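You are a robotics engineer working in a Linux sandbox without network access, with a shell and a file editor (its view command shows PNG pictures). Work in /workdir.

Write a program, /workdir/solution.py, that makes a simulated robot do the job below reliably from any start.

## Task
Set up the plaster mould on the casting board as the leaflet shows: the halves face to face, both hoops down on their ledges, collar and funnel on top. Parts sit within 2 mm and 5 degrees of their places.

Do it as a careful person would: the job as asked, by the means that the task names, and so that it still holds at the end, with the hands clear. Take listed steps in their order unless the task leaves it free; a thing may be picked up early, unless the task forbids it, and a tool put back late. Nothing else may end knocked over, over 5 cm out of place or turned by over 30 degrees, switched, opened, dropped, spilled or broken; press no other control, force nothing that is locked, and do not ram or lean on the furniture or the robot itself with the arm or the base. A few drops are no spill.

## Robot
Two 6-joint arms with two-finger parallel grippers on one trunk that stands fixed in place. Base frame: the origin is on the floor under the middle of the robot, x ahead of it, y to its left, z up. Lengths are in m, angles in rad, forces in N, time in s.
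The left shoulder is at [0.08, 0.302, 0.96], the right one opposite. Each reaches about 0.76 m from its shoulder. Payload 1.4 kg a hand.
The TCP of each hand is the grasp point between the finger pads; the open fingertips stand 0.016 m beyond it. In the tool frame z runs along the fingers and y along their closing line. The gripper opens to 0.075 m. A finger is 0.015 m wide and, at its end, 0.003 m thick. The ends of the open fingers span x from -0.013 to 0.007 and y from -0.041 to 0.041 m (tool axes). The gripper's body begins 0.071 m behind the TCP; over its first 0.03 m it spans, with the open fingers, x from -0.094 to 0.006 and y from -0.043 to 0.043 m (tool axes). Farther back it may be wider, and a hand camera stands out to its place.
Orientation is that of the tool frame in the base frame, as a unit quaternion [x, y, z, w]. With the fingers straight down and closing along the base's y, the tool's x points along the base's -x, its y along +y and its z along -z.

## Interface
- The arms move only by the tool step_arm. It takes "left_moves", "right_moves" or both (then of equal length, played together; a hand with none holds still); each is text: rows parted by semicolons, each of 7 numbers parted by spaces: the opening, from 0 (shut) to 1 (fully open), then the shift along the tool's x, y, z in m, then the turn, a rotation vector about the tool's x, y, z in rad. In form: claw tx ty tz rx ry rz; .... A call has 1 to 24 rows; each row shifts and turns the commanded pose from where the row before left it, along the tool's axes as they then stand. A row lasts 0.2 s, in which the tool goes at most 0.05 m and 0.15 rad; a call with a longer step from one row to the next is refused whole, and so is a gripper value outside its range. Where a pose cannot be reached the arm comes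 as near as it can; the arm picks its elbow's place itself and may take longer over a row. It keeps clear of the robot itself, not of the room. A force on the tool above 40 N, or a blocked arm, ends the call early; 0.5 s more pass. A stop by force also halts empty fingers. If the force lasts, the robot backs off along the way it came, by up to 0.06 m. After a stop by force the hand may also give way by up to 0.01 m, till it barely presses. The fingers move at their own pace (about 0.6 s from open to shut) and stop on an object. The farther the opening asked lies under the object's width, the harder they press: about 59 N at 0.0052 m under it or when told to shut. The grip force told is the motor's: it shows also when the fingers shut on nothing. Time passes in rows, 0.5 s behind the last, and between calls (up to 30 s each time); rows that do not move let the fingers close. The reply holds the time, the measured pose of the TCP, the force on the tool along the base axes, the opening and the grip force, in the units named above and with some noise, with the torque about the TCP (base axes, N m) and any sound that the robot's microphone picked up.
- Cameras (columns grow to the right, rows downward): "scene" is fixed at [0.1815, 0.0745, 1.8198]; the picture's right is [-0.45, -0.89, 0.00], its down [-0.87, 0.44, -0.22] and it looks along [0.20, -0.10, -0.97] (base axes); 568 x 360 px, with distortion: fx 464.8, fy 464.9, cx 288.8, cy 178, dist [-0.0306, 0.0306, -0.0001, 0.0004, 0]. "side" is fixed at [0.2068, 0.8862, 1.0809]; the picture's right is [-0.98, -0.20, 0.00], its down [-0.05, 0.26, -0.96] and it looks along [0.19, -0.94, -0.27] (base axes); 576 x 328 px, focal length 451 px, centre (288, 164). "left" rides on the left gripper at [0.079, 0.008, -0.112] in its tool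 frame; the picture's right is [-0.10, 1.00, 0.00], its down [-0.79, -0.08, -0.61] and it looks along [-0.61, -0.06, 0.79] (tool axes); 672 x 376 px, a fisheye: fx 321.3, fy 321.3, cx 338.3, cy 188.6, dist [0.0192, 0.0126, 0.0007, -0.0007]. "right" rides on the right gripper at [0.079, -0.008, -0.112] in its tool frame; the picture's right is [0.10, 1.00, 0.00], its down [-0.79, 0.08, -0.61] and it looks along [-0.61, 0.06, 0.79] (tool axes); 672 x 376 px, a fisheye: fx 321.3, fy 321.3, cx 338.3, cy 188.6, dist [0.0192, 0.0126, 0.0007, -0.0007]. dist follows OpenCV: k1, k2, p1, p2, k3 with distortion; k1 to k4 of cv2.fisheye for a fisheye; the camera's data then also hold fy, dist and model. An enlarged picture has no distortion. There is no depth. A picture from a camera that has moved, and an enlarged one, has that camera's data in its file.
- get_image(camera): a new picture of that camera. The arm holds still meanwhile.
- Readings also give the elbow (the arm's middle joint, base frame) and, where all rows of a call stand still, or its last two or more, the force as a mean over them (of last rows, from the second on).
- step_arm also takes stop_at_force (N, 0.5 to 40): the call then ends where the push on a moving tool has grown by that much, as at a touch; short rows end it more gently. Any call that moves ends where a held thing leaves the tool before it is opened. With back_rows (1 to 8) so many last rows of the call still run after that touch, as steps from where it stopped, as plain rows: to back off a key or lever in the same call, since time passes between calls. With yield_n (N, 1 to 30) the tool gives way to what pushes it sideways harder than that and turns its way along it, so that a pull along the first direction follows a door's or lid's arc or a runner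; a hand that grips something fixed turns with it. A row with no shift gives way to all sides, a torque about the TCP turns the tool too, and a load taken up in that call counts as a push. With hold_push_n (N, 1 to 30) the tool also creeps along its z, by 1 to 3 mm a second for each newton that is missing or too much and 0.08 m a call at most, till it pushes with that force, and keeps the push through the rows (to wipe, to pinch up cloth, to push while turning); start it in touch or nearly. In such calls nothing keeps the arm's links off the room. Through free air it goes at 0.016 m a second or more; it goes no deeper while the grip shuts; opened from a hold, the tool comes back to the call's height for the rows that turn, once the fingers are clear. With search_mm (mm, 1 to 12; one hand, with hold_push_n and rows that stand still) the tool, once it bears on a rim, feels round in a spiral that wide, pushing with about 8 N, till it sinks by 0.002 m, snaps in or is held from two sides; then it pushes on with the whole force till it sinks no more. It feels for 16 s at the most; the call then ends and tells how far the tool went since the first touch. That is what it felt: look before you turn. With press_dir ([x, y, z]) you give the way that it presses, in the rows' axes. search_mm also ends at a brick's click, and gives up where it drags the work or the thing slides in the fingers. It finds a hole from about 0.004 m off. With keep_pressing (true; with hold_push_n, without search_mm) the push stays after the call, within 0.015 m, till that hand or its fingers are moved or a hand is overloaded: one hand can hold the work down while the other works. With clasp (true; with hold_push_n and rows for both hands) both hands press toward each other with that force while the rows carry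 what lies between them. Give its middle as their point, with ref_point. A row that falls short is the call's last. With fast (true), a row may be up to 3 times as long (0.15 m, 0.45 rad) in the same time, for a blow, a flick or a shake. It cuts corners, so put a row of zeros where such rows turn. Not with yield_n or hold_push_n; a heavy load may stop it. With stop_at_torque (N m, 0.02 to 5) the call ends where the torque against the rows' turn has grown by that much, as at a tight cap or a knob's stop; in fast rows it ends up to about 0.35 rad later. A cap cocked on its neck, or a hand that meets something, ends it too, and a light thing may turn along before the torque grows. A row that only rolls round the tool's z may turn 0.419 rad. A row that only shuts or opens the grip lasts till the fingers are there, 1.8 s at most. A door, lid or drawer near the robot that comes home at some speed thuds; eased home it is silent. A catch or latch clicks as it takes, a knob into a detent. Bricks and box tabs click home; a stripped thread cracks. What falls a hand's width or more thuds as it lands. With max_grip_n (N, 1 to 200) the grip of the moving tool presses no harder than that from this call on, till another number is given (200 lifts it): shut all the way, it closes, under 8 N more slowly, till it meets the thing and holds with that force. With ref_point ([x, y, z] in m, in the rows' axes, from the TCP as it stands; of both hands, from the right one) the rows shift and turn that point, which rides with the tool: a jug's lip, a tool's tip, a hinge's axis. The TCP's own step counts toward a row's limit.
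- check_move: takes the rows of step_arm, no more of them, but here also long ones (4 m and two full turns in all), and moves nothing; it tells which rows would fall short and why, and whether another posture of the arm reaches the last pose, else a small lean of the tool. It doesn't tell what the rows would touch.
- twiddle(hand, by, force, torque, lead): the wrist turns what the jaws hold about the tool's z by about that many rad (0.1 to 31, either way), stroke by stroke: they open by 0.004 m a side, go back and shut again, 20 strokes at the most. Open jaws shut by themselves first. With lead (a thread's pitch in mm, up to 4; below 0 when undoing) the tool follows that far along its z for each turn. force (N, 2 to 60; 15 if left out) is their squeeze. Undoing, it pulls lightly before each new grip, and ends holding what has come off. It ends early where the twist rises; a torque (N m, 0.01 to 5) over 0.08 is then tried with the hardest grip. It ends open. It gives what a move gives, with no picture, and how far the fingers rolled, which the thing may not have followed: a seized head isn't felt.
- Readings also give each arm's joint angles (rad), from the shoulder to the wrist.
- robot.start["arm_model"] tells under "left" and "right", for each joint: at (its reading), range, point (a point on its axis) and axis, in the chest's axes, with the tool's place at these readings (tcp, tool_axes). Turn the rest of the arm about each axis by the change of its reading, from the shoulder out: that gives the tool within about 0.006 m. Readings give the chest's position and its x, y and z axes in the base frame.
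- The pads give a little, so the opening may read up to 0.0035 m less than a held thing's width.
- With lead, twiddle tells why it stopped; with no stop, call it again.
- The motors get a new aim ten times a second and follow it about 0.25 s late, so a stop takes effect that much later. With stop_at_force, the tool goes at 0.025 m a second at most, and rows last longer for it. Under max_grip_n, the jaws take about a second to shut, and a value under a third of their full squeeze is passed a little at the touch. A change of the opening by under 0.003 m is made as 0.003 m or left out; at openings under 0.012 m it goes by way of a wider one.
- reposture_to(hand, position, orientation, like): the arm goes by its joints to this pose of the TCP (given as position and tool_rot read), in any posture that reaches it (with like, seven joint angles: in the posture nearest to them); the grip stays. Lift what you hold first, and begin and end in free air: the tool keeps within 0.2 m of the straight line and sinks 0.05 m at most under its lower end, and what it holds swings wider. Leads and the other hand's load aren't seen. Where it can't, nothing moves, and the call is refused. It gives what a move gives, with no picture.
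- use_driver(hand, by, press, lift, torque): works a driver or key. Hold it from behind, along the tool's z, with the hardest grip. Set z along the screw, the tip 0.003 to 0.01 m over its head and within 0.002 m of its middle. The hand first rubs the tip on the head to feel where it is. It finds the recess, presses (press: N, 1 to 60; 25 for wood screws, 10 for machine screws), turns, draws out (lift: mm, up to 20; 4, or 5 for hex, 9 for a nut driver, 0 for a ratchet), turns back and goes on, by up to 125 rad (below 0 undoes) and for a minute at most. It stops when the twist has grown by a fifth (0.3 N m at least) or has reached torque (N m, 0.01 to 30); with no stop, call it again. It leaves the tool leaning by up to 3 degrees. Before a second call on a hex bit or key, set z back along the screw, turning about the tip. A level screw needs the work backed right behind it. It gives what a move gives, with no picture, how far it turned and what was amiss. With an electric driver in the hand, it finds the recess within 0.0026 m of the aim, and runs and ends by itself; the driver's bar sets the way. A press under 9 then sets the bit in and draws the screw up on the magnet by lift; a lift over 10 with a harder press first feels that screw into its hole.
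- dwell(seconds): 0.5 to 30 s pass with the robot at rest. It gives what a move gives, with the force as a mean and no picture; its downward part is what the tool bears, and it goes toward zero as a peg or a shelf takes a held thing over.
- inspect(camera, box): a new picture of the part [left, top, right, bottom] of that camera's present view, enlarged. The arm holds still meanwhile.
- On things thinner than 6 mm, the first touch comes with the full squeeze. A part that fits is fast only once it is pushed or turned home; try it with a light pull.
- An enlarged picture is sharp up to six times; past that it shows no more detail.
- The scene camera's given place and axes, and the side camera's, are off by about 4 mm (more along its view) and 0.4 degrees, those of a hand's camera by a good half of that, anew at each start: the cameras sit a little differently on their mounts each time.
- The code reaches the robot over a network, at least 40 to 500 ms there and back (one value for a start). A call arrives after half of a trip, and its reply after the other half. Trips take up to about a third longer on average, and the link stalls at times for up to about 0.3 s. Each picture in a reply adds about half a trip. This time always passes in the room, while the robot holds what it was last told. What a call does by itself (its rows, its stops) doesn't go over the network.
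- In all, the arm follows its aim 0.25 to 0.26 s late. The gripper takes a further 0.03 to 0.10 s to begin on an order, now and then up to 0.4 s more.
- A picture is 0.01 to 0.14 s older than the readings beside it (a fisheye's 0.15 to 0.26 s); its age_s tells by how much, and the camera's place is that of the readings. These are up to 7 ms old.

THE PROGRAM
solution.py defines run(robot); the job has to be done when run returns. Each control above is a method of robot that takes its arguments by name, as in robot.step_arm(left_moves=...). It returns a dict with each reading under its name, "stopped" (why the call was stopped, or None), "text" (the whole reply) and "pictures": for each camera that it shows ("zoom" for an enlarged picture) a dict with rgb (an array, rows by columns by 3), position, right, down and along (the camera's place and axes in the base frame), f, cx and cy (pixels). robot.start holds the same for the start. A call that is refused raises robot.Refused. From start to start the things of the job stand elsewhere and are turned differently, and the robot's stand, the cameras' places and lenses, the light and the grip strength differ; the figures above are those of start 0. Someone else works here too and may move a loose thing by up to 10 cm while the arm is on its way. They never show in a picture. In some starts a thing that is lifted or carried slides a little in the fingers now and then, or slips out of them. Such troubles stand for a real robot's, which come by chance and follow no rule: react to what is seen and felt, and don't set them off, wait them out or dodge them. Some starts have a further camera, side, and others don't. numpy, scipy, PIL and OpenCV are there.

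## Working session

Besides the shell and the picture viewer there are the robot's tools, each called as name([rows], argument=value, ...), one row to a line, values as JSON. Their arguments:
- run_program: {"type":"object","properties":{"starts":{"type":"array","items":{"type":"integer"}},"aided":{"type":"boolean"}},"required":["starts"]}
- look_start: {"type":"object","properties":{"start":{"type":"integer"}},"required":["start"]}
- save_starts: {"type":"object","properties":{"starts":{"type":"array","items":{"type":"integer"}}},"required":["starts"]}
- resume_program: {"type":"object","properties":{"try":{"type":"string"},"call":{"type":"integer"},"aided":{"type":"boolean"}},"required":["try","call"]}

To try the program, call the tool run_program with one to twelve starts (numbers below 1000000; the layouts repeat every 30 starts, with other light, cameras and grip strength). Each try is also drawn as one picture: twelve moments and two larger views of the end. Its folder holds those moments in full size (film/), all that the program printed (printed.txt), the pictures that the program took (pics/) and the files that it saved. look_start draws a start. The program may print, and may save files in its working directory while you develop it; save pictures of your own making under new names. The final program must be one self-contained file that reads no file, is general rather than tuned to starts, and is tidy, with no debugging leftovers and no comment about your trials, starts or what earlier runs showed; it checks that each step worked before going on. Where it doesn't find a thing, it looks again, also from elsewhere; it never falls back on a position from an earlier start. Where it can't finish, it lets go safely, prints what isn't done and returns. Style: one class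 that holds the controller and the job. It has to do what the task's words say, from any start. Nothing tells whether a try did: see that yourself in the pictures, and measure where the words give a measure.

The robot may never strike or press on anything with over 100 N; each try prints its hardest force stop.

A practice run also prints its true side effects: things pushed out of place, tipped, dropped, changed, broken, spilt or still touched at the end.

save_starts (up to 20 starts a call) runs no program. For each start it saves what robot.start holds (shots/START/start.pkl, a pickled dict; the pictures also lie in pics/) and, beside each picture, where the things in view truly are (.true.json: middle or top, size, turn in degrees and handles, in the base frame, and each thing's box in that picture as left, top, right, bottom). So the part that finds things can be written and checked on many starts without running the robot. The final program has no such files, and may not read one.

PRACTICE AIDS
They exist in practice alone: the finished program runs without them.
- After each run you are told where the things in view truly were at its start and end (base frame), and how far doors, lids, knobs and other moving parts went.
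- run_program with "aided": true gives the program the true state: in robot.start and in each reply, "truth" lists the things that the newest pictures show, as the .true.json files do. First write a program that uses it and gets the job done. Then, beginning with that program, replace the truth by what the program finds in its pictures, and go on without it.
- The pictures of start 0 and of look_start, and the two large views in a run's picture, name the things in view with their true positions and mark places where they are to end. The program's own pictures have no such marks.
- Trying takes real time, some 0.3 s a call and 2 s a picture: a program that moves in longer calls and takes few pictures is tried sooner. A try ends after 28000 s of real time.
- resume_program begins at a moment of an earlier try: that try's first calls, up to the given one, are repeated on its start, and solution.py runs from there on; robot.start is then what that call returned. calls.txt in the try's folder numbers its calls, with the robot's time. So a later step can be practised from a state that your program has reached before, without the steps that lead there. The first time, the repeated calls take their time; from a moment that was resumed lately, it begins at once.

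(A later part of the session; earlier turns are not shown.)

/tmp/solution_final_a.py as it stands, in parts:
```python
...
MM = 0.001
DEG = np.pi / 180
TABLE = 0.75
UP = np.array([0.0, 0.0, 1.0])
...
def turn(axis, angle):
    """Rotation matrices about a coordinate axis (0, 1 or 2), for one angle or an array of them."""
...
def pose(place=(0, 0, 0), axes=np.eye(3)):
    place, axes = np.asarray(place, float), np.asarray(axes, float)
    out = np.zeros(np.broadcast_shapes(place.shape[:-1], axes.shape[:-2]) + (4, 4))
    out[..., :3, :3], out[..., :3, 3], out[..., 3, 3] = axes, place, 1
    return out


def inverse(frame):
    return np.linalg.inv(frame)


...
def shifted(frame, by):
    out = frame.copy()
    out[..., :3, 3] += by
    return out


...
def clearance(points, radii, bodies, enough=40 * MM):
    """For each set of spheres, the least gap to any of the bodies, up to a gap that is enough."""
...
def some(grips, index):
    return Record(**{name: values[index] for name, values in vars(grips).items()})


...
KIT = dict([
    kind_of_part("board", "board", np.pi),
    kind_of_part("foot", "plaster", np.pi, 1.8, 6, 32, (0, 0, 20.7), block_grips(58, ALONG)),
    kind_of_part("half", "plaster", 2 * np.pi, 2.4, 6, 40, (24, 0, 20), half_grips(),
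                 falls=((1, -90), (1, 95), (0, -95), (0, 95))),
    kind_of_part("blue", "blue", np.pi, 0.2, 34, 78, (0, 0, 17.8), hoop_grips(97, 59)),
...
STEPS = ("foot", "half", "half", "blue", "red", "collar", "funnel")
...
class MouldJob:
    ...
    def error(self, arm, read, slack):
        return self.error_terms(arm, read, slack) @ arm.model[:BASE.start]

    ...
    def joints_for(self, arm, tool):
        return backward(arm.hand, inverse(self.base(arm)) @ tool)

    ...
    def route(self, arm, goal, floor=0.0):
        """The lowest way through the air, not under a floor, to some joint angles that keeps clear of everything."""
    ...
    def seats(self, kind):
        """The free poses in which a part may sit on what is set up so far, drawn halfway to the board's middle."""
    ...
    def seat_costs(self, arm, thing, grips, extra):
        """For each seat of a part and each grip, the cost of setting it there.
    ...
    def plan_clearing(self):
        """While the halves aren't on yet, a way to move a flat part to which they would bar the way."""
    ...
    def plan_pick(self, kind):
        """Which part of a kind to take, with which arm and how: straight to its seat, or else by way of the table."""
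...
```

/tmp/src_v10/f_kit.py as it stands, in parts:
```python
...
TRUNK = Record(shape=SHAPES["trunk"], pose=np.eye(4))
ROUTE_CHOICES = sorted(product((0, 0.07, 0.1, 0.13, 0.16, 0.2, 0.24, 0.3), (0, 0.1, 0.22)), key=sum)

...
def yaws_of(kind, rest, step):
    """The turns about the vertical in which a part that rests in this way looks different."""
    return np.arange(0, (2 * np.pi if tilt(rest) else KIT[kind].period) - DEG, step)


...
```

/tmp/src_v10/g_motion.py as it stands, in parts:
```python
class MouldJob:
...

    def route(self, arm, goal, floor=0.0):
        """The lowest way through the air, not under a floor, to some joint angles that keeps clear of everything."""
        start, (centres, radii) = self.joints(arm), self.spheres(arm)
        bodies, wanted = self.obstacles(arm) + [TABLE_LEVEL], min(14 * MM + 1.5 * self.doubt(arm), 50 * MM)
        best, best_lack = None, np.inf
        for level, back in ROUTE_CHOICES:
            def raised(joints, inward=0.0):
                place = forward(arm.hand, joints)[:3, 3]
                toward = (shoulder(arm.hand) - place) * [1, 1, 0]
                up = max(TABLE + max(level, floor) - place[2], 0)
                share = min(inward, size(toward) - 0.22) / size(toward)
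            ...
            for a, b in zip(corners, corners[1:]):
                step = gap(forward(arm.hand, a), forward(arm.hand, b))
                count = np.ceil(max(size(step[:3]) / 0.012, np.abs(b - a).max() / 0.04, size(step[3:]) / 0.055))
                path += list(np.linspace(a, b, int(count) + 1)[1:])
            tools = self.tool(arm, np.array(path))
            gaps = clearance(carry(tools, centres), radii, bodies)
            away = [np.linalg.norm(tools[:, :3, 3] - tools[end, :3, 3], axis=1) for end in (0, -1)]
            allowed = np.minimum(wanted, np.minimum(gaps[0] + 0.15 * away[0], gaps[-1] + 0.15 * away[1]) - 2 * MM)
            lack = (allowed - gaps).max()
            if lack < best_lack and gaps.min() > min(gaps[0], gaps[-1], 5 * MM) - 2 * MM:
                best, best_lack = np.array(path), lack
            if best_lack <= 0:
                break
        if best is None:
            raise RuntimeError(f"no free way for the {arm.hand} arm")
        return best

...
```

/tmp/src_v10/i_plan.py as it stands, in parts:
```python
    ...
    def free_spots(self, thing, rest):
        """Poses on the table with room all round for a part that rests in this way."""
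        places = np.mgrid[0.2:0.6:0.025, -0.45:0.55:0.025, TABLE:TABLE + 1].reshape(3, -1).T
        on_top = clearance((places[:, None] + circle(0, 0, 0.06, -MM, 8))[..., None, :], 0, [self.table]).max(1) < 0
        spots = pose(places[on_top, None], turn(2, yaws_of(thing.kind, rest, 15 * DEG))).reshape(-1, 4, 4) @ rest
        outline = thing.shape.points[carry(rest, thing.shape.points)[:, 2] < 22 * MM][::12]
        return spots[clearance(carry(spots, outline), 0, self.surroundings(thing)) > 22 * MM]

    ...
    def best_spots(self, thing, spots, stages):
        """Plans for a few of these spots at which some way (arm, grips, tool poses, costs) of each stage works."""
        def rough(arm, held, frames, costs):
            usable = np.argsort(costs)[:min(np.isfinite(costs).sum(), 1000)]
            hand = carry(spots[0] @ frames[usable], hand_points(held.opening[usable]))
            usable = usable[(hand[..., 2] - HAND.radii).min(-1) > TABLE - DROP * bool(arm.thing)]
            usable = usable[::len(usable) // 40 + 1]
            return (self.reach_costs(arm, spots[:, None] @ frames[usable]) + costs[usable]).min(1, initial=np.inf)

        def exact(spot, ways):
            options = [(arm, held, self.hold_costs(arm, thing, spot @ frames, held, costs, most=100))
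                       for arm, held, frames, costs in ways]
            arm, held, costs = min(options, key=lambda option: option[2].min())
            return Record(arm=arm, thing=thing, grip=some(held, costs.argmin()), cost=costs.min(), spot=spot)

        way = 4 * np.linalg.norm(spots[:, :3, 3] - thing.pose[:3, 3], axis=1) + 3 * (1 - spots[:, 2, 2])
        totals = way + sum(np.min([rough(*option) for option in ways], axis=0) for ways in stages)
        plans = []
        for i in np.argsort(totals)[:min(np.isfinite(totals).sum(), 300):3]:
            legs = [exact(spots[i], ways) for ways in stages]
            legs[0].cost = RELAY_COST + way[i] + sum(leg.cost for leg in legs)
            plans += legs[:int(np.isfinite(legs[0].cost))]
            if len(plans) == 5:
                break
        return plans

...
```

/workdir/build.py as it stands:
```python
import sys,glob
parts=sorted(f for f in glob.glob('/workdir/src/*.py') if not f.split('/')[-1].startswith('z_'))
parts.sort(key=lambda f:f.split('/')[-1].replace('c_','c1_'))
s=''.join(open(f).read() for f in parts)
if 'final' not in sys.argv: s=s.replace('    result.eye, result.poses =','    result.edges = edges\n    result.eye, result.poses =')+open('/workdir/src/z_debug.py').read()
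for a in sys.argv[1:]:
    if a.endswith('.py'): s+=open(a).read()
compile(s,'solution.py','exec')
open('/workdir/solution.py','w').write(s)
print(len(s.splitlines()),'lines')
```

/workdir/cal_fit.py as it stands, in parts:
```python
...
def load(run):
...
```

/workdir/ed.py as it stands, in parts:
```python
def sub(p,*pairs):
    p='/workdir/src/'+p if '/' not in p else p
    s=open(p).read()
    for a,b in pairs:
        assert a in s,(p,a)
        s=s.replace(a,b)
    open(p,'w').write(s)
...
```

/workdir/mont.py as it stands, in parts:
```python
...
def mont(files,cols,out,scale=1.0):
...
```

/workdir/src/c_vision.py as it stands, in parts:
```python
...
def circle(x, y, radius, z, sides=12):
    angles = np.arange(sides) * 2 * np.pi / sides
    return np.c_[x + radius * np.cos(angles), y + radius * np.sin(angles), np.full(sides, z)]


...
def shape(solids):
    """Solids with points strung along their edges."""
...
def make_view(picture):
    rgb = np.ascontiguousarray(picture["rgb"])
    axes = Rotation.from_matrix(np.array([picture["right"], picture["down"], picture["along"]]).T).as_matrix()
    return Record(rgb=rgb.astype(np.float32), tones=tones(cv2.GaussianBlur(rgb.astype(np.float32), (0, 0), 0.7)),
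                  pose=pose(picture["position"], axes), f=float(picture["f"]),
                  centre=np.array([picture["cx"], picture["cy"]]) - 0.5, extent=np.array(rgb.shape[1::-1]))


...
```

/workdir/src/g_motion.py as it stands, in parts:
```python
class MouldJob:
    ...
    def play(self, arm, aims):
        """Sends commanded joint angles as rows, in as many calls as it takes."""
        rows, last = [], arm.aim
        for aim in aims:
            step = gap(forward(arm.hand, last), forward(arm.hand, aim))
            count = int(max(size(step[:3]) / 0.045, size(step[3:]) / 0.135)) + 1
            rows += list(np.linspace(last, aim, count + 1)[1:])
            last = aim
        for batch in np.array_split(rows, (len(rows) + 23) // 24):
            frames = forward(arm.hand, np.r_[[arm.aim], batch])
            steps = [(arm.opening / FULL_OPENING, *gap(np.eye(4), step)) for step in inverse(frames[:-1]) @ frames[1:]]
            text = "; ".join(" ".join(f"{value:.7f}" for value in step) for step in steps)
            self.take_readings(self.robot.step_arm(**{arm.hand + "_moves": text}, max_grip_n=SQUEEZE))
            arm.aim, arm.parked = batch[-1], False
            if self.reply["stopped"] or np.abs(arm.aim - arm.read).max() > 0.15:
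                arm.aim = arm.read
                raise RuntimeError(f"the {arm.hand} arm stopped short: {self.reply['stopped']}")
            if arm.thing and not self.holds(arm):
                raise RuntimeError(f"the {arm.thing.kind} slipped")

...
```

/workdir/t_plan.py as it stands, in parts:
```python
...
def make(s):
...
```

View /workdir/runs/058_start211/film.png

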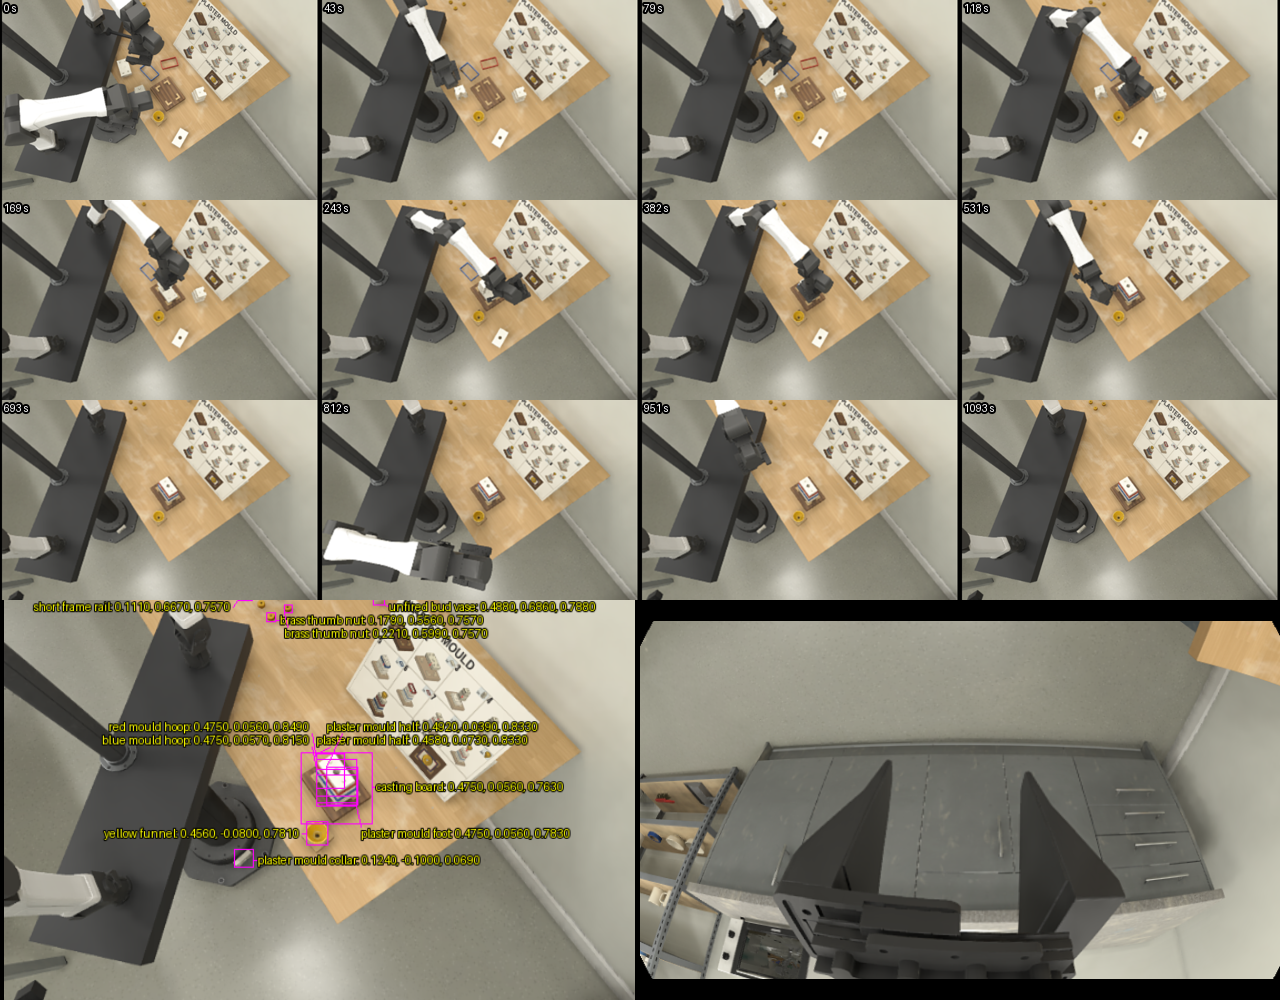

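```bash
cd /workdir && cat replay.py; ls runs/058_start211 | head; ls runs/058_start211/pics | wc -l; awk '{print $1,$2,$4}' runs/058_start211/calls.txt | sed -n '280,420p' | tr '\n' ';' | sed 's/step_arm/S/g; s/inspect/I/g; s/dwell/d/g'
```

```text
import sys,pickle,json,glob,time,re,zlib
from solution import *
np.set_printoptions(suppress=True,linewidth=200,precision=2)
UN=np.array([MM]*3+[DEG]*3)
START=pickle.load(open('/workdir/shots/0/start.pkl','rb'))
def pic(f):
    j=json.load(open(f));j['rgb']=cv2.imread(f[:-4]+'png')[:,:,::-1];return j
class Replay(MouldJob):
    def __init__(self,run,n):
        super().__init__(Record(start=START))
        d='/workdir/runs/'+run
        s=pickle.loads(zlib.decompress(open(f'{d}/s{n:03d}.pkz','rb').read()))
        fresh=self.things
        self.arms,self.things,self.covariance,self.table,self.easel,self.clutter=(s[k] for k in ('arms','things','covariance','table','easel','clutter'))
        for t,f in zip(self.things,fresh):
            t.shape=SHAPES[t.kind]
            for k,v in vars(f).items(): vars(t).setdefault(k,v)
        self.board,self.holder=self.things[:2];self.arm=[a for a in self.arms if a.hand==s['arm']][0]
        self.view=make_view(pic(sorted(glob.glob(d+'/pics/*_zoom.json'),key=lambda f:int(f.split('/')[-1].split('_')[0]))[n-1]));self.drawn=[];self.surveys=1
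    def picture(self,camera,region): return self.view
    def come_to_rest(self,arm): pass
    def absorb(self,r):
        self.drawn.append(r.edges);super().absorb(r)
    def predicted(self,name):
        v=self.view;v.pose=self.eye(self.arm)
        b=[Record(shape=t.shape,pose=t.pose) for t in self.things if t.pose is not None];n=len(b)
        e=expected_edges(v,b+[Record(shape=hand_shape(self.arm.width,False),pose=self.tool(self.arm))]+self.scenery(),range(n))
        e.found=np.ones(len(e.pixels),bool);self.dump(name,[e])
    def dump(self,name,edges=None):
        im=np.ascontiguousarray(self.view.rgb[:,:,::-1].astype(np.uint8))
        for e in edges or self.drawn:
            for u,ok,o in zip(e.pixels,e.found,e.outline):
                cv2.circle(im,tuple(np.round(u*8).astype(int)),11,((0,200,0) if o else (255,120,0)) if ok else ((0,0,255) if o else (255,0,255)),-1,cv2.LINE_AA,3)
        cv2.imwrite(name,im)
    def report(self,t0,h0):
        a=self.arm
        return ' '.join(['tool',str(gap(t0,self.tool(a))/UN)]+[f"{t.kind}{'*'*bool(t.arm)}:{t.count}/{t.support:.2f}" for t in self.things if t.pose is not None and t.count>=15]+(['slid',str(gap(h0,a.thing.in_hand)/UN)] if a.thing else []))
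    def again(self):
        a=self.arm;t0,h0=self.tool(a),a.thing and a.thing.in_hand
        self.look(a);return self.report(t0,h0)
if __name__=='__main__':
    for n in sys.argv[2:]:
        j=Replay(sys.argv[1],int(n))
        if j.arm.mount is not None: j.predicted(f'/tmp/p{n}.png')
        print(n,j.again());j.dump(f'/tmp/f{n}.png')
calls.txt
film
film.png
pics
printed.txt
solution.py
346
280 426.5 S;281 427.8 S;282 429.1 S;283 430.4 S;284 431.7 S;285 432.8 d;286 433.0 I;287 434.8 S;288 437.1 S;289 438.3 d;290 438.4 I;291 443.6 S;292 447.1 S;293 450.6 S;294 453.9 S;295 455.0 d;296 455.2 I;297 457.4 S;298 458.6 d;299 458.7 I;300 460.7 S;301 461.8 d;302 462.0 I;303 463.5 S;304 464.8 S;305 466.1 S;306 467.3 S;307 468.5 d;308 468.6 I;309 471.5 S;310 473.8 S;311 474.9 d;312 475.1 I;313 480.5 S;314 484.8 S;315 485.9 d;316 486.1 I;317 487.8 S;318 489.1 S;319 490.3 S;320 491.6 S;321 493.1 S;322 494.5 S;323 497.0 S;324 498.2 d;325 498.5 I;326 502.8 S;327 506.4 S;328 509.9 S;329 513.4 S;330 514.6 d;331 514.7 I;332 516.9 S;333 518.1 d;334 519.2 d;335 519.4 I;336 520.9 S;337 522.2 S;338 523.5 S;339 524.7 S;340 525.9 d;341 526.0 I;342 528.9 S;343 531.2 S;344 532.4 d;345 532.5 I;346 535.1 S;347 537.2 S;348 539.9 S;349 543.6 S;350 547.1 S;351 547.2 I;352 548.0 I;353 549.2 I;354 553.1 S;355 556.4 S;356 557.5 d;357 557.7 I;358 559.6 S;359 560.8 d;360 560.9 I;361 562.4 S;362 563.7 S;363 565.0 S;364 566.2 S;365 567.4 d;366 567.5 I;367 570.6 S;368 572.9 S;369 574.0 d;370 574.2 I;371 577.1 S;372 578.8 S;373 581.5 S;374 585.0 S;375 588.2 S;376 588.4 I;377 589.1 I;378 590.3 I;379 590.9 I;380 594.8 S;381 595.9 d;382 596.1 I;383 599.3 S;384 600.4 d;385 600.6 I;386 603.8 S;387 605.0 d;388 605.1 I;389 609.4 S;390 612.9 S;391 616.5 S;392 617.7 d;393 617.8 I;394 620.9 S;395 622.1 d;396 622.2 I;397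 625.3 S;398 626.5 d;399 626.6 I;400 630.8 S;401 634.2 S;402 637.5 S;403 640.6 S;404 641.7 d;405 641.9 I;406 646.0 S;407 649.1 S;408 652.8 S;409 656.6 S;410 657.7 d;411 657.9 I;412 659.9 S;413 661.0 S;414 664.7 S;415 668.4 S;416 668.5 I;417 669.2 I;418 670.4 I;419 670.9 I;420 675.2 S;
```

```bash
cd /workdir && ls runs/058_start211/pics | grep png | sed -n '60,100p' | tr '\n' ' '; cat mont.py; cat exp/resume.py exp/fallen.py
```

```text
250_zoom.png 254_zoom.png 257_zoom.png 263_zoom.png 267_zoom.png 271_zoom.png 280_zoom.png 289_zoom.png 293_zoom.png 296_zoom.png 299_zoom.png 306_zoom.png 310_zoom.png 313_zoom.png 319_zoom.png 326_zoom.png 330_zoom.png 337_zoom.png 340_zoom.png 343_zoom.png 349_zoom.png 354_zoom.png 358_zoom.png 367_zoom.png 374_zoom.png 378_zoom.png 384_zoom.png 389_zoom.png 395_zoom.png 396_zoom.png 397_zoom.png 401_zoom.png 405_zoom.png 411_zoom.png 415_zoom.png 421_zoom.png 422_zoom.png 424_zoom.png 425_zoom.png 428_zoom.png 431_zoom.png import sys,cv2,numpy as np
def mont(files,cols,out,scale=1.0):
    ims=[cv2.imread(f) if isinstance(f,str) else f for f in files]
    ims=[cv2.resize(i,None,fx=scale,fy=scale,interpolation=cv2.INTER_CUBIC if scale>1 else cv2.INTER_AREA) for i in ims]
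    h=max(i.shape[0] for i in ims);w=max(i.shape[1] for i in ims)
    rows=(len(ims)+cols-1)//cols
    M=np.zeros((rows*h,cols*w,3),np.uint8)
    for k,i in enumerate(ims):
        M[k//cols*h:k//cols*h+i.shape[0],k%cols*w:k%cols*w+i.shape[1]]=i
    cv2.imwrite(out,M)
if __name__=='__main__':
    mont(sys.argv[4:],int(sys.argv[2]),sys.argv[1],float(sys.argv[3]))


_Base = [c for c in globals().values() if isinstance(c, type) and issubclass(c, MouldJob)][-1]


def run(robot):
    class Wrap:
        def __getattr__(self, name):
            return getattr(robot, name)
    w = Wrap()
    w.start = {**robot.start, **robot.get_image(camera="scene")}
    w.start = {**w.start, **{k: v for k, v in robot.dwell(seconds=0.5).items() if k != "pictures"}}
    job = _Base(w)
    job.fallen = set(FALLEN)
    job.run()
FALLEN = ["foot"]
```

```bash
cd /workdir && python3 - <<'E'
import json,numpy as np,cv2
from mont import mont
d='runs/058_start211/pics/'
ns=[349,354,358,367,374,378,384,389,396,397,401,405,411,415,421,422]
ims=[]
for n in ns:
    j=json.load(open(f'{d}{n}_zoom.json')); print(n,np.round(j['position'],3),np.round(j['along'],2), {k:j[k] for k in j if k in('t','camera')})
    im=cv2.imread(f'{d}{n}_zoom.png'); s=320/max(im.shape[:2]); im=cv2.resize(im,None,fx=s,fy=s,interpolation=cv2.INTER_AREA); cv2.putText(im,str(n),(4,18),0,0.6,(0,0,255),2); ims.append(im)
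mont(ims,4,'tmp.png')
E
```

```text
349 [ 0.537 -0.265  0.839] [ 0.29  0.86 -0.43] {}
354 [ 0.536 -0.265  0.872] [ 0.29  0.85 -0.43] {}
358 [0.219 0.046 0.874] [ 0.88 -0.15 -0.45] {}
367 [0.222 0.048 0.899] [ 0.88 -0.15 -0.45] {}
374 [0.241 0.038 0.91 ] [ 0.78 -0.26 -0.56] {}
378 [0.244 0.039 0.88 ] [ 0.78 -0.26 -0.57] {}
384 [0.242 0.039 0.855] [ 0.78 -0.26 -0.57] {}
389 [0.242 0.038 0.886] [ 0.78 -0.26 -0.57] {}
396 [ 0.512 -0.263  1.687] [-0.06  0.29 -0.96] {}
397 [ 0.512 -0.263  1.687] [-0.06  0.29 -0.96] {}
401 [0.225 0.045 0.922] [ 0.73 -0.22 -0.65] {}
405 [0.228 0.045 0.89 ] [ 0.73 -0.21 -0.65] {}
411 [0.227 0.045 0.865] [ 0.73 -0.22 -0.65] {}
415 [0.226 0.046 0.897] [ 0.73 -0.22 -0.65] {}
421 [ 0.512 -0.263  1.687] [-0.06  0.29 -0.96] {}
422 [ 0.512 -0.263  1.687] [-0.06  0.29 -0.96] {}
```

View /workdir/tmp.png

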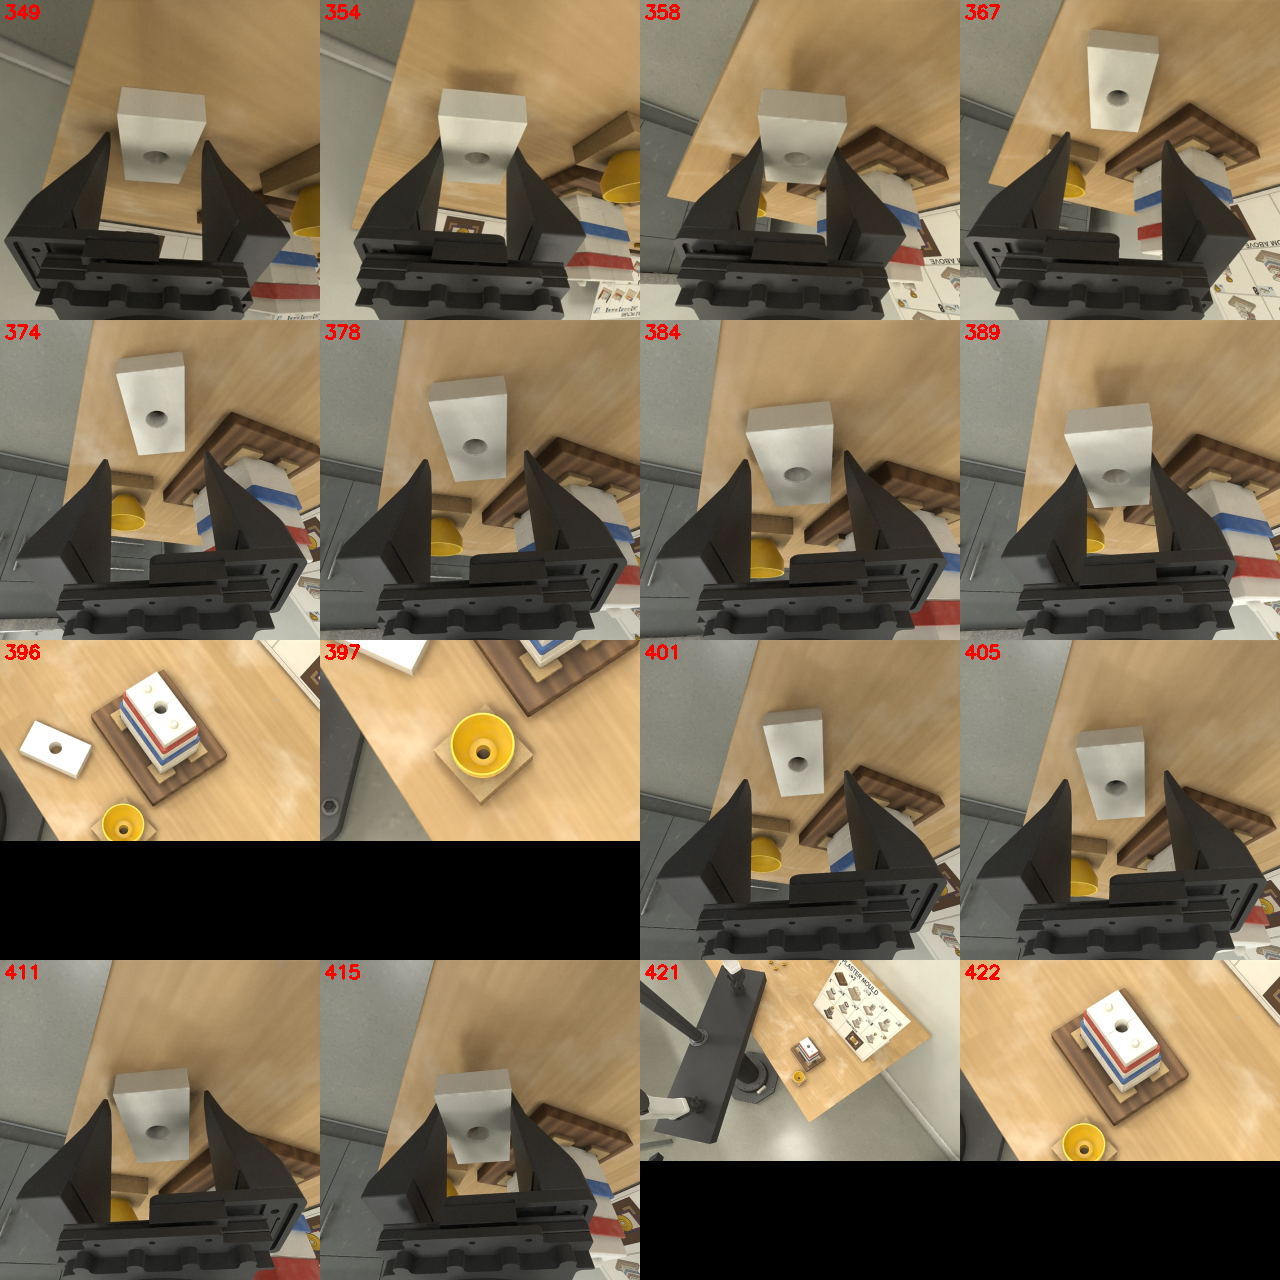

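```bash
cd /workdir && cat t_plan.py; cat t_mc.py | head -60
```

```text
import sys,pickle,time,numpy as np
from solution import *
L=pickle.load(open('layouts.pkl','rb'))
KIND={'casting board':'board','plaster mould foot':'foot','plaster mould half':'half','blue mould hoop':'blue','red mould hoop':'red','plaster mould collar':'collar','yellow funnel':'funnel','funnel holder':'holder'}
def undist(p):
    K=np.array([[p['f'],0,p['cx']-.5],[0,p['fy'],p['cy']-.5],[0,0,1]])
    q=dict(p);q.update(rgb=cv2.undistort(p['rgb'],K,np.array(p['dist'])));return q
def make(s):
    st=pickle.load(open(f'shots/{s}/start.pkl','rb'));job=MouldJob(Record(start=st))
    v=make_view(undist(st['pictures']['scene']));lab=paint_labels(v);job.table=find_table(v,lab);job.easel=find_easel(v,lab)
    for t in L[s]:
        if 'leaflet' in t['name']: job.easel=Record(shape=SHAPES['easel'],pose=pose([*t['centre'][:2],TABLE],turn(2,t['yaw']*DEG))@pose([0,-.0965,0]))
        if t['name'] in KIND:
            th=next(x for x in job.things if x.kind==KIND[t['name']] and x.pose is None);th.pose=pose([*t['centre'][:2],t['foot_top_z'][0]],turn(2,t['yaw']*DEG))
    for a in job.arms: a.read=a.aim=a.parking.copy()
    job.covariance*=0.02
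    return job
def play(job,log=None):
    out=[]
    for kind in STEPS:
        while c:=job.plan_clearing():
            out.append(f'CLEAR {c.thing.kind} {c.arm.hand[0]}{c.cost:.0f} {c.spot[:2,3].round(3).tolist()}');c.thing.pose=c.spot
            if len(out)>9: break
        for k in range(3):
            try: p=job.plan_pick(kind)
            except RuntimeError as e:
                th=next(x for x in job.things if x.kind==kind and not x.placed);g=KIT[kind].grips
                tk=[round(job.hold_costs(a,th,th.pose@g.taking,g,g.cost).min(),1) for a in job.arms];gv=[round(job.seat_costs(a,th,g,g.cost).min(),1) for a in job.arms]
                out.append(f'**{kind} FAIL take{list(map(float,tk))} give{list(map(float,gv))}**');p=Record(thing=th,spot=None);i=0;break
            odd='' if p.grip.cost<4 else 'w' if p.grip.width<.01 else 'x' if p.grip.width<.043 else 's%d'%(size(gap(p.grip.taking,p.grip.holding)[3:])/DEG+.5) if p.grip.cost>=8 else ''
            out.append(f"{kind[:3]}{'>' if p.spot is not None else ' '}{p.arm.hand[0].upper()}{p.cost:.0f}/{np.arcsin(-p.grip.holding[2,0])/DEG:.0f}{odd}")
            if p.spot is None: i=job.seat_costs(p.arm,p.thing,some(p.grip,None),0.)[:,0].argmin();break
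            p.thing.pose=p.spot
        p.thing.pose=job.seats(kind)[i];p.thing.placed=p.thing.mounted=True
    return ' '.join(out)
if __name__=='__main__':
  for s in map(int,sys.argv[1:]):
    job=make(s);t0=time.time()
    print(s,play(job),f'{time.time()-t0:.0f}s',flush=True)
import sys,time,copy as cp
from t_plan import *
rng=np.random.default_rng(int(sys.argv[1]))
def upto(job,n):
    for kind in STEPS[:n]:
        th=[t for t in job.things if t.kind==kind and not t.placed];th=th[rng.integers(len(th))]
        s=job.seats(kind);th.pose=s[rng.integers(len(s))];th.placed=th.mounted=True
def sample(s):
    job=make(s);n=rng.integers(7);upto(job,n);kind=STEPS[n]
    th=[t for t in job.things if t.kind==kind and not t.placed];th=th[rng.integers(len(th))];p0=th.pose.copy()
    rests=KIT[kind].rests
    for _ in range(500):
        rest=rests[1] if kind=='funnel' else rests[rng.integers(1,5)] if kind=='half' and rng.random()<.3 else rests[0]
        xy=p0[:2,3]+rng.random()**2*(job.board.pose[:2,3]-p0[:2,3])+rng.normal(0,.025,2)
        P=pose([*xy,TABLE],turn(2,heading(p0)+rng.normal(0,.5 if tilt(rest)==0 else 3)))@rest
        pts=carry(P,np.r_[th.shape.points,th.shape.middle[None]])
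        if clearance(pts,0,job.surroundings(th))>0 and clearance(np.r_[xy,TABLE-MM][None],0,[job.table])<0 and all(clearance(carry(o.pose,np.r_[o.shape.points,o.shape.corners]),0,[Record(shape=th.shape,pose=P)])>0 for o in job.standing() if o is not th): break
    th.pose,th.rest=P,rest;job.fallen={kind};job.surveys=1
    for o in job.things:
        if o.kind==kind and o is not th and not o.placed: o.pose=None
    return job,th,n,float(clearance(pts,0,job.surroundings(th)))
if __name__=='__main__':
  for i in range(int(sys.argv[2])):
    s=int(rng.integers(30));job,th,n,c=sample(s);t0=time.time();P=th.pose
    tag=f'{i} L{s} step{n} {th.kind} tilt{tilt(P)/DEG:.0f} at {P[:2,3].round(2)} gap {c/MM:.0f}'
    try:
        p=job.plan_pick(th.kind);r=f"ok {p.cost:.0f}{' relay' if p.spot is not None else ''}{' OTHER '+p.thing.kind if p.thing is not th else ''}"
    except RuntimeError:
        th.pose=P;tk=[int(np.isfinite(c).sum()) for _,_,c in job.takes(th)];r=f'FAIL takes {tk}'
        pickle.dump((s,job.things,job.table,job.easel),open(f'/tmp/mc_{sys.argv[1]}_{i}.pkl','wb'))
    print(tag,r,f'{time.time()-t0:.0f}s',flush=True)
```

```bash
cd /workdir && cat > t_edge.py <<'E'
from t_plan import *
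def edge(job,xy):
    s=job.table.shape.solids[0]; side=np.abs(s.normals[:,2])<.5
    return (s.offsets[side]-np.atleast_2d(xy)[:,:2]@s.normals[side,:2].T).min(1)
def carry_route(job,p,target,height):
    a,th=p.arm,p.thing;keep=a.read.copy()
    tool=shifted(th.pose@p.grip.holding,0.032*UP);q=job.joints_for(a,tool)
    a.read=q-job.error(a,q,a.slack);a.thing,th.arm,a.grip,a.width=th,a,p.grip,p.grip.width;th.in_hand=inverse(p.grip.holding)
    try:
        path=job.route(a,job.joints_for(a,shifted(target@p.grip.holding,height*UP)))
        P=(job.tool(a,path)@th.in_hand)[:,:3,3];e=edge(job,P)
        r=f"{e[0]*100:.0f}/{e.min()*100:.0f}/{e[-1]*100:.0f} h{(P[:,2].max()-TABLE)*100:.0f}"+('!!' if e.min()<min(e[0],e[-1],.1)-.015 else '')
    except RuntimeError as x: r=str(x)
    a.read,a.thing,th.arm=keep,None,None
    return r
def play(job):
    out=[]
    for kind in STEPS:
        while c:=job.plan_clearing():
            out.append(f'CLEAR {c.thing.kind} {c.cost:.0f} '+carry_route(job,c,c.spot,.03));c.thing.pose=c.spot
            if len(out)>9: break
        for k in range(3):
            p=job.plan_pick(kind)
            if p.spot is None:
                i=job.seat_costs(p.arm,p.thing,some(p.grip,None),0.)[:,0].argmin()
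                out.append(kind[:3]+' '+carry_route(job,p,job.seats(kind)[i],KIT[kind].rise));break
            out.append(f'{kind[:3]}> {p.cost:.0f} '+carry_route(job,p,p.spot,.03));p.thing.pose=p.spot
        p.thing.pose=job.seats(kind)[i];p.thing.placed=p.thing.mounted=True
    return ' | '.join(out)
if __name__=='__main__':
  for s in map(int,sys.argv[1:]):
    job=make(s);job.surveys=1;print(s,play(job),flush=True)
E
export OMP_NUM_THREADS=1; (python3 t_edge.py $(seq 0 14) > /tmp/e1.txt 2>&1 &) ; python3 t_edge.py $(seq 15 29) > /tmp/e2.txt 2>&1; sleep 20; cat /tmp/e1.txt /tmp/e2.txt
```

```text
0 foo 6/5/19 h5 | hal 31/19/19 h8 | hal> 20 16/8/8 h17 | hal 8/1/19 h8!! | blu 6/6/19 h16 | red 24/19/19 h18 | col 15/15/19 h15 | fun 5/5/19 h19
1 foo> 15 -6/-6/9 h3 | foo 9/9/18 h5 | hal 5/4/17 h8 | hal> 20 18/7/7 h16 | hal 7/7/18 h17 | blu 8/8/18 h16 | red 18/18/18 h15 | col> 14 6/5/7 h14 | col 7/7/18 h15 | fun 7/7/18 h16
2 foo 7/7/20 h6 | CLEAR red 17 32/6/6 h9 | hal 21/20/20 h8 | hal> 15 9/9/16 h3 | hal 16/10/20 h14 | blu 24/20/20 h18 | red 6/6/20 h15 | col 6/6/20 h15 | fun 8/-3/20 h16!!
3 foo 6/6/19 h5 | hal 18/18/21 h8 | hal> 14 12/8/8 h6 | hal 8/8/16 h8 | blu 19/19/19 h18 | red 31/19/19 h18 | col 16/16/19 h15 | fun 5/5/19 h16
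4 foo 8/8/23 h5 | hal 6/6/24 h8 | hal 9/9/23 h8 | blu 24/23/23 h18 | red 11/11/23 h19 | col 6/6/23 h28 | fun 11/11/23 h20
5 foo 8/8/25 h5 | hal 2/2/27 h9 | hal> 22 10/7/7 h7 | hal 7/7/24 h9 | blu> 14 19/9/9 h3 | blu 9/9/25 h18 | red> 18 30/12/12 h5 | red 12/12/25 h18 | col 6/6/25 h15 | fun 11/11/25 h20
6 foo> 46 24/23/23 h5 | foo 23/19/19 h5 | hal 6/5/19 h8 | hal 20/19/19 h14 | blu 8/8/19 h15 | red 24/19/19 h18 | col 12/12/19 h18 | fun 6/-3/19 h16!!
7 foo 18/12/12 h5 | hal 5/5/10 h10 | hal> 23 14/8/8 h6 | hal 8/8/15 h18 | blu 11/10/12 h19 | red 22/12/12 h18 | col 12/12/12 h15 | fun 9/9/12 h16
8 foo 9/9/21 h5 | hal 31/21/21 h9 | hal> 13 9/8/8 h6 | hal 8/-3/20 h12!! | blu 19/19/21 h18 | red> 17 31/23/23 h3 | red 23/21/21 h18 | col 9/8/21 h18 | fun 8/-4/21 h16!!
9 foo 9/9/11 h5 | hal 9/9/13 h8 | hal 22/8/8 h14 | blu 23/10/11 h18 | red 20/10/11 h19 | col 7/7/11 h15 | fun 7/7/11 h16
10 foo 8/8/24 h6 | hal 7/7/26 h8 | hal 12/12/23 h8 | blu 19/19/24 h15 | red> 13 29/14/14 h15 | red 14/14/24 h18 | col 8/8/24 h15 | fun 6/6/24 h20
11 foo 6/6/19 h5 | hal 12/12/19 h8 | hal> 13 19/17/17 h6 | hal 17/17/19 h8 | blu 16/16/19 h15 | red 28/19/19 h19 | col 7/7/19 h15 | fun 9/9/19 h16
12 foo 20/20/27 h6 | hal 7/7/27 h8 | hal> 15 6/6/7 h11 | hal 7/5/26 h8!! | blu 13/13/27 h15 | red 31/27/27 h18 | col 17/17/27 h15 | fun 11/11/27 h20
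13 foo 5/5/23 h5 | hal 11/11/23 h8 | hal> 30 11/10/10 h3 | hal 10/10/23 h16 | blu 15/15/23 h18 | red> 21 28/22/22 h5 | red 22/22/23 h19 | col 8/8/23 h19 | fun 7/-3/23 h16!!
14 foo 13/13/21 h5 | hal 19/19/23 h8 | hal 9/9/19 h8 | blu 5/5/21 h19 | red 27/21/21 h18 | col 13/13/21 h15 | fun 6/6/21 h17
15 foo 10/10/24 h5 | hal 7/7/26 h8 | hal 9/9/21 h8 | blu 20/20/24 h15 | red 21/20/24 h18 | col 17/17/24 h15 | fun 9/9/24 h16
16 foo 6/6/18 h5 | hal 3/3/15 h11 | hal> 16 8/7/7 h7 | hal 7/7/20 h24 | blu 18/17/18 h18 | red 16/16/18 h18 | col 8/8/18 h15 | fun 15/14/18 h16
17 foo 9/9/19 h6 | hal 11/11/18 h8 | hal 19/16/20 h14 | blu 18/18/19 h19 | red 19/18/19 h18 | col 7/6/19 h15 | fun 9/9/19 h20
18 foo 18/18/26 h9 | hal 17/17/27 h9 | hal 13/10/26 h8 | blu> 19 24/23/23 h3 | blu 23/23/26 h19 | red 8/8/26 h15 | col 5/5/26 h15 | fun 8/-1/26 h16!!
19 foo 6/6/14 h5 | hal 15/12/12 h8 | hal 7/7/16 h8 | blu 20/14/14 h18 | red 23/14/14 h19 | col 12/12/14 h15 | fun 8/8/14 h16
20 foo 9/9/23 h5 | hal 18/18/23 h8 | hal 6/6/23 h8 | blu 29/23/23 h18 | red 10/10/23 h16 | col 16/16/23 h15 | fun 6/6/23 h20
21 foo 5/5/21 h6 | hal 6/6/21 h8 | hal 5/5/20 h23 | blu 21/20/21 h18 | red 24/20/21 h18 | col 14/14/21 h16 | fun 7/7/21 h20
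22 foo> 21 10/8/8 h5 | foo 8/8/28 h6 | hal 9/8/25 h8 | hal> 27 12/12/18 h3 | hal 18/17/30 h23 | blu 12/12/28 h16 | red 32/28/28 h15 | col> 17 7/7/8 h3 | col 8/7/28 h15 | fun 11/11/28 h16
23 foo 6/6/18 h5 | hal 5/5/17 h8 | hal> 13 12/8/8 h17 | hal 8/8/18 h8 | blu 16/16/18 h19 | red 13/13/18 h18 | col 7/7/18 h15 | fun 3/3/18 h17
24 foo 16/16/23 h5 | hal 6/6/26 h8 | hal 7/7/21 h8 | blu 6/6/23 h18 | red 19/19/23 h19 | col 5/5/23 h15 | fun 4/4/23 h16
25 foo 29/12/12 h5 | hal 7/7/13 h8 | hal 1/1/10 h11 | blu 10/9/12 h15 | red> 16 20/14/14 h5 | red 14/12/12 h19 | col 2/2/12 h15 | fun 9/9/12 h19
26 foo 7/7/24 h5 | hal 6/6/22 h8 | hal> 22 15/11/11 h6 | hal 11/11/26 h17 | blu 25/24/24 h18 | red> 17 16/15/15 h3 | red 15/15/24 h18 | col 2/2/24 h15 | fun 6/-1/24 h16!!
27 foo 13/13/24 h6 | hal 11/11/27 h8 | hal> 13 6/5/6 h3 | hal 6/2/22 h11!! | blu 8/8/24 h18 | red 27/24/24 h18 | col 7/7/24 h15 | fun 3/3/24 h20
28 foo 9/9/20 h5 | hal 6/6/19 h8 | hal> 15 14/8/8 h6 | hal 8/8/20 h8 | blu 22/20/20 h18 | red 27/19/20 h19 | col 11/11/20 h15 | fun 8/8/20 h16
29 foo 15/10/10 h5 | hal 7/7/9 h13 | hal 17/9/12 h19 | blu 18/10/10 h19 | red 27/10/10 h18 | col 8/8/10 h15 | fun 12/-5/10 h16!!
```

```bash
cd /workdir && rm -rf /tmp/src_v11 && cp -r src /tmp/src_v11 && python3 - <<'E'
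from ed import *
sub('g_motion.py', ('''    def route(self, arm, goal, floor=0.0):
        """The lowest way through the air, not under a floor, to some joint angles that keeps clear of everything."""
''','''    def inland(self, places):
        """How far places lie within the table's edge."""
        top, = self.table.shape.solids
        return (top.offsets[:-2] - places[:, :2] @ top.normals[:-2, :2].T).min(1)

    def route(self, arm, goal, floor=0.0):
        """The lowest way, not under a floor, to some joint angles that is clear and keeps a load over the table."""
'''),
('''            lack = (allowed - gaps).max()
''','''            lack = (allowed - gaps).max()
            if arm.thing:
                inland = self.inland((tools @ arm.thing.in_hand)[:, :3, 3])
                lack = max(lack, 0.1 * (min(inland[0], inland[-1], 70 * MM) - 20 * MM - inland.min()))
'''))
sub('f_kit.py', ("(0, 0.1, 0.22)), key=sum)","(0, 0.05, 0.1, 0.22)), key=sum)"))
sub('i_plan.py', ('''        on_top = clearance((places[:, None] + circle(0, 0, 0.06, -MM, 8))[..., None, :], 0, [self.table]).max(1) < 0
        spots = pose(places[on_top, None], turn(2, yaws_of(thing.kind, rest, 15 * DEG))).reshape(-1, 4, 4) @ rest
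''','''        places = places[self.inland(places) > 60 * MM]
        spots = pose(places[:, None], turn(2, yaws_of(thing.kind, rest, 15 * DEG))).reshape(-1, 4, 4) @ rest
'''),
('''        totals = way + sum(''','''        way += np.interp(self.inland(spots[:, :3, 3]), (60 * MM, 140 * MM), (4, 0))
        totals = way + sum('''))
E
python3 build.py final; export OMP_NUM_THREADS=1; (python3 t_edge.py $(seq 0 14) > /tmp/f1.txt 2>&1 &) ; python3 t_edge.py $(seq 15 29) > /tmp/f2.txt 2>&1; sleep 20; python3 - <<'E'
a=open('/tmp/e1.txt').read().splitlines()+open('/tmp/e2.txt').read().splitlines()
b=open('/tmp/f1.txt').read().splitlines()+open('/tmp/f2.txt').read().splitlines()
for x,y in zip(a,b):
    n=x.split()[0];x=x.split(' ',1)[1].split(' | ');y=y.split(' ',1)[1].split(' | ')
    if x!=y: print(n,' | '.join(i for i in x if i not in y),'  ==>  ',' | '.join(i for i in y if i not in x))
E
```

```text
1959 lines
0 foo 6/5/19 h5 | hal> 20 16/8/8 h17 | hal 8/1/19 h8!!   ==>   foo 6/6/19 h5 | hal> 23 16/8/8 h17 | hal 8/5/19 h8!!
1 foo> 15 -6/-6/9 h3 | foo 9/9/18 h5 | hal> 20 18/7/7 h16 | hal 7/7/18 h17 | col> 14 6/5/7 h14 | col 7/7/18 h15   ==>   foo> 16 -6/-6/15 h3 | foo 15/15/18 h15 | hal> 21 18/14/14 h11 | hal 14/14/18 h18 | col> 16 6/5/15 h18 | col 15/15/18 h15
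2 foo 7/7/20 h6 | CLEAR red 17 32/6/6 h9 | hal 16/10/20 h14 | red 6/6/20 h15 | fun 8/-3/20 h16!!   ==>   foo 7/6/20 h5 | CLEAR red 18 32/19/19 h5 | hal 16/15/20 h13 | red 19/19/20 h18 | fun 8/8/20 h19
3 hal> 14 12/8/8 h6 | hal 8/8/16 h8   ==>   hal> 14 12/12/13 h3 | hal 13/13/16 h8
5 hal> 22 10/7/7 h7 | hal 7/7/24 h9 | blu> 14 19/9/9 h3 | blu 9/9/25 h18 | red> 18 30/12/12 h5 | red 12/12/25 h18   ==>   hal> 23 10/10/14 h18 | hal 14/14/24 h8 | blu> 14 19/14/14 h3 | blu 14/14/25 h18 | red> 18 30/14/14 h5 | red 14/14/25 h18
6 hal 6/5/19 h8 | fun 6/-3/19 h16!!   ==>   hal 6/6/19 h8 | fun 6/6/19 h20
7 hal> 23 14/8/8 h6 | hal 8/8/15 h18   ==>   hal> 23 14/14/21 h6 | hal 21/14/15 h17
8 hal> 13 9/8/8 h6 | hal 8/-3/20 h12!! | fun 8/-4/21 h16!!   ==>   hal> 13 9/9/16 h6 | hal 16/15/20 h13 | fun 8/8/21 h20
10 red> 13 29/14/14 h15 | red 14/14/24 h18   ==>   red> 13 29/16/16 h6 | red 16/16/24 h18
12 foo 20/20/27 h6 | hal> 15 6/6/7 h11 | hal 7/5/26 h8!!   ==>   foo 20/20/27 h5 | hal> 16 6/6/15 h17 | hal 15/15/26 h8
13 hal> 30 11/10/10 h3 | hal 10/10/23 h16 | fun 7/-3/23 h16!!   ==>   hal> 31 11/11/17 h3 | hal 17/8/23 h15!! | fun 7/7/23 h20
16 hal> 16 8/7/7 h7 | hal 7/7/20 h24   ==>   hal> 19 8/8/11 h17 | hal 11/11/20 h17
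18 fun 8/-1/26 h16!!   ==>   fun 8/7/26 h20
22 foo> 21 10/8/8 h5 | foo 8/8/28 h6 | hal 9/8/25 h8 | col> 17 7/7/8 h3 | col 8/7/28 h15   ==>   foo> 21 10/10/15 h3 | foo 15/15/28 h6 | hal 9/9/25 h8 | col> 18 7/7/13 h12 | col 13/12/28 h15
23 hal> 13 12/8/8 h17 | hal 8/8/18 h8   ==>   hal> 14 12/12/15 h6 | hal 15/15/18 h23
26 hal> 22 15/11/11 h6 | hal 11/11/26 h17 | fun 6/-1/24 h16!!   ==>   hal> 23 15/14/14 h3 | hal 14/14/26 h17 | fun 6/6/24 h20
27 hal> 13 6/5/6 h3 | hal 6/2/22 h11!!   ==>   hal> 13 6/6/16 h3 | hal 16/14/22 h8
28 hal> 15 14/8/8 h6 | hal 8/8/20 h8   ==>   hal> 16 14/11/11 h6 | hal 11/11/20 h8
29 fun 12/-5/10 h16!!   ==>   fun 12/10/10 h19
```

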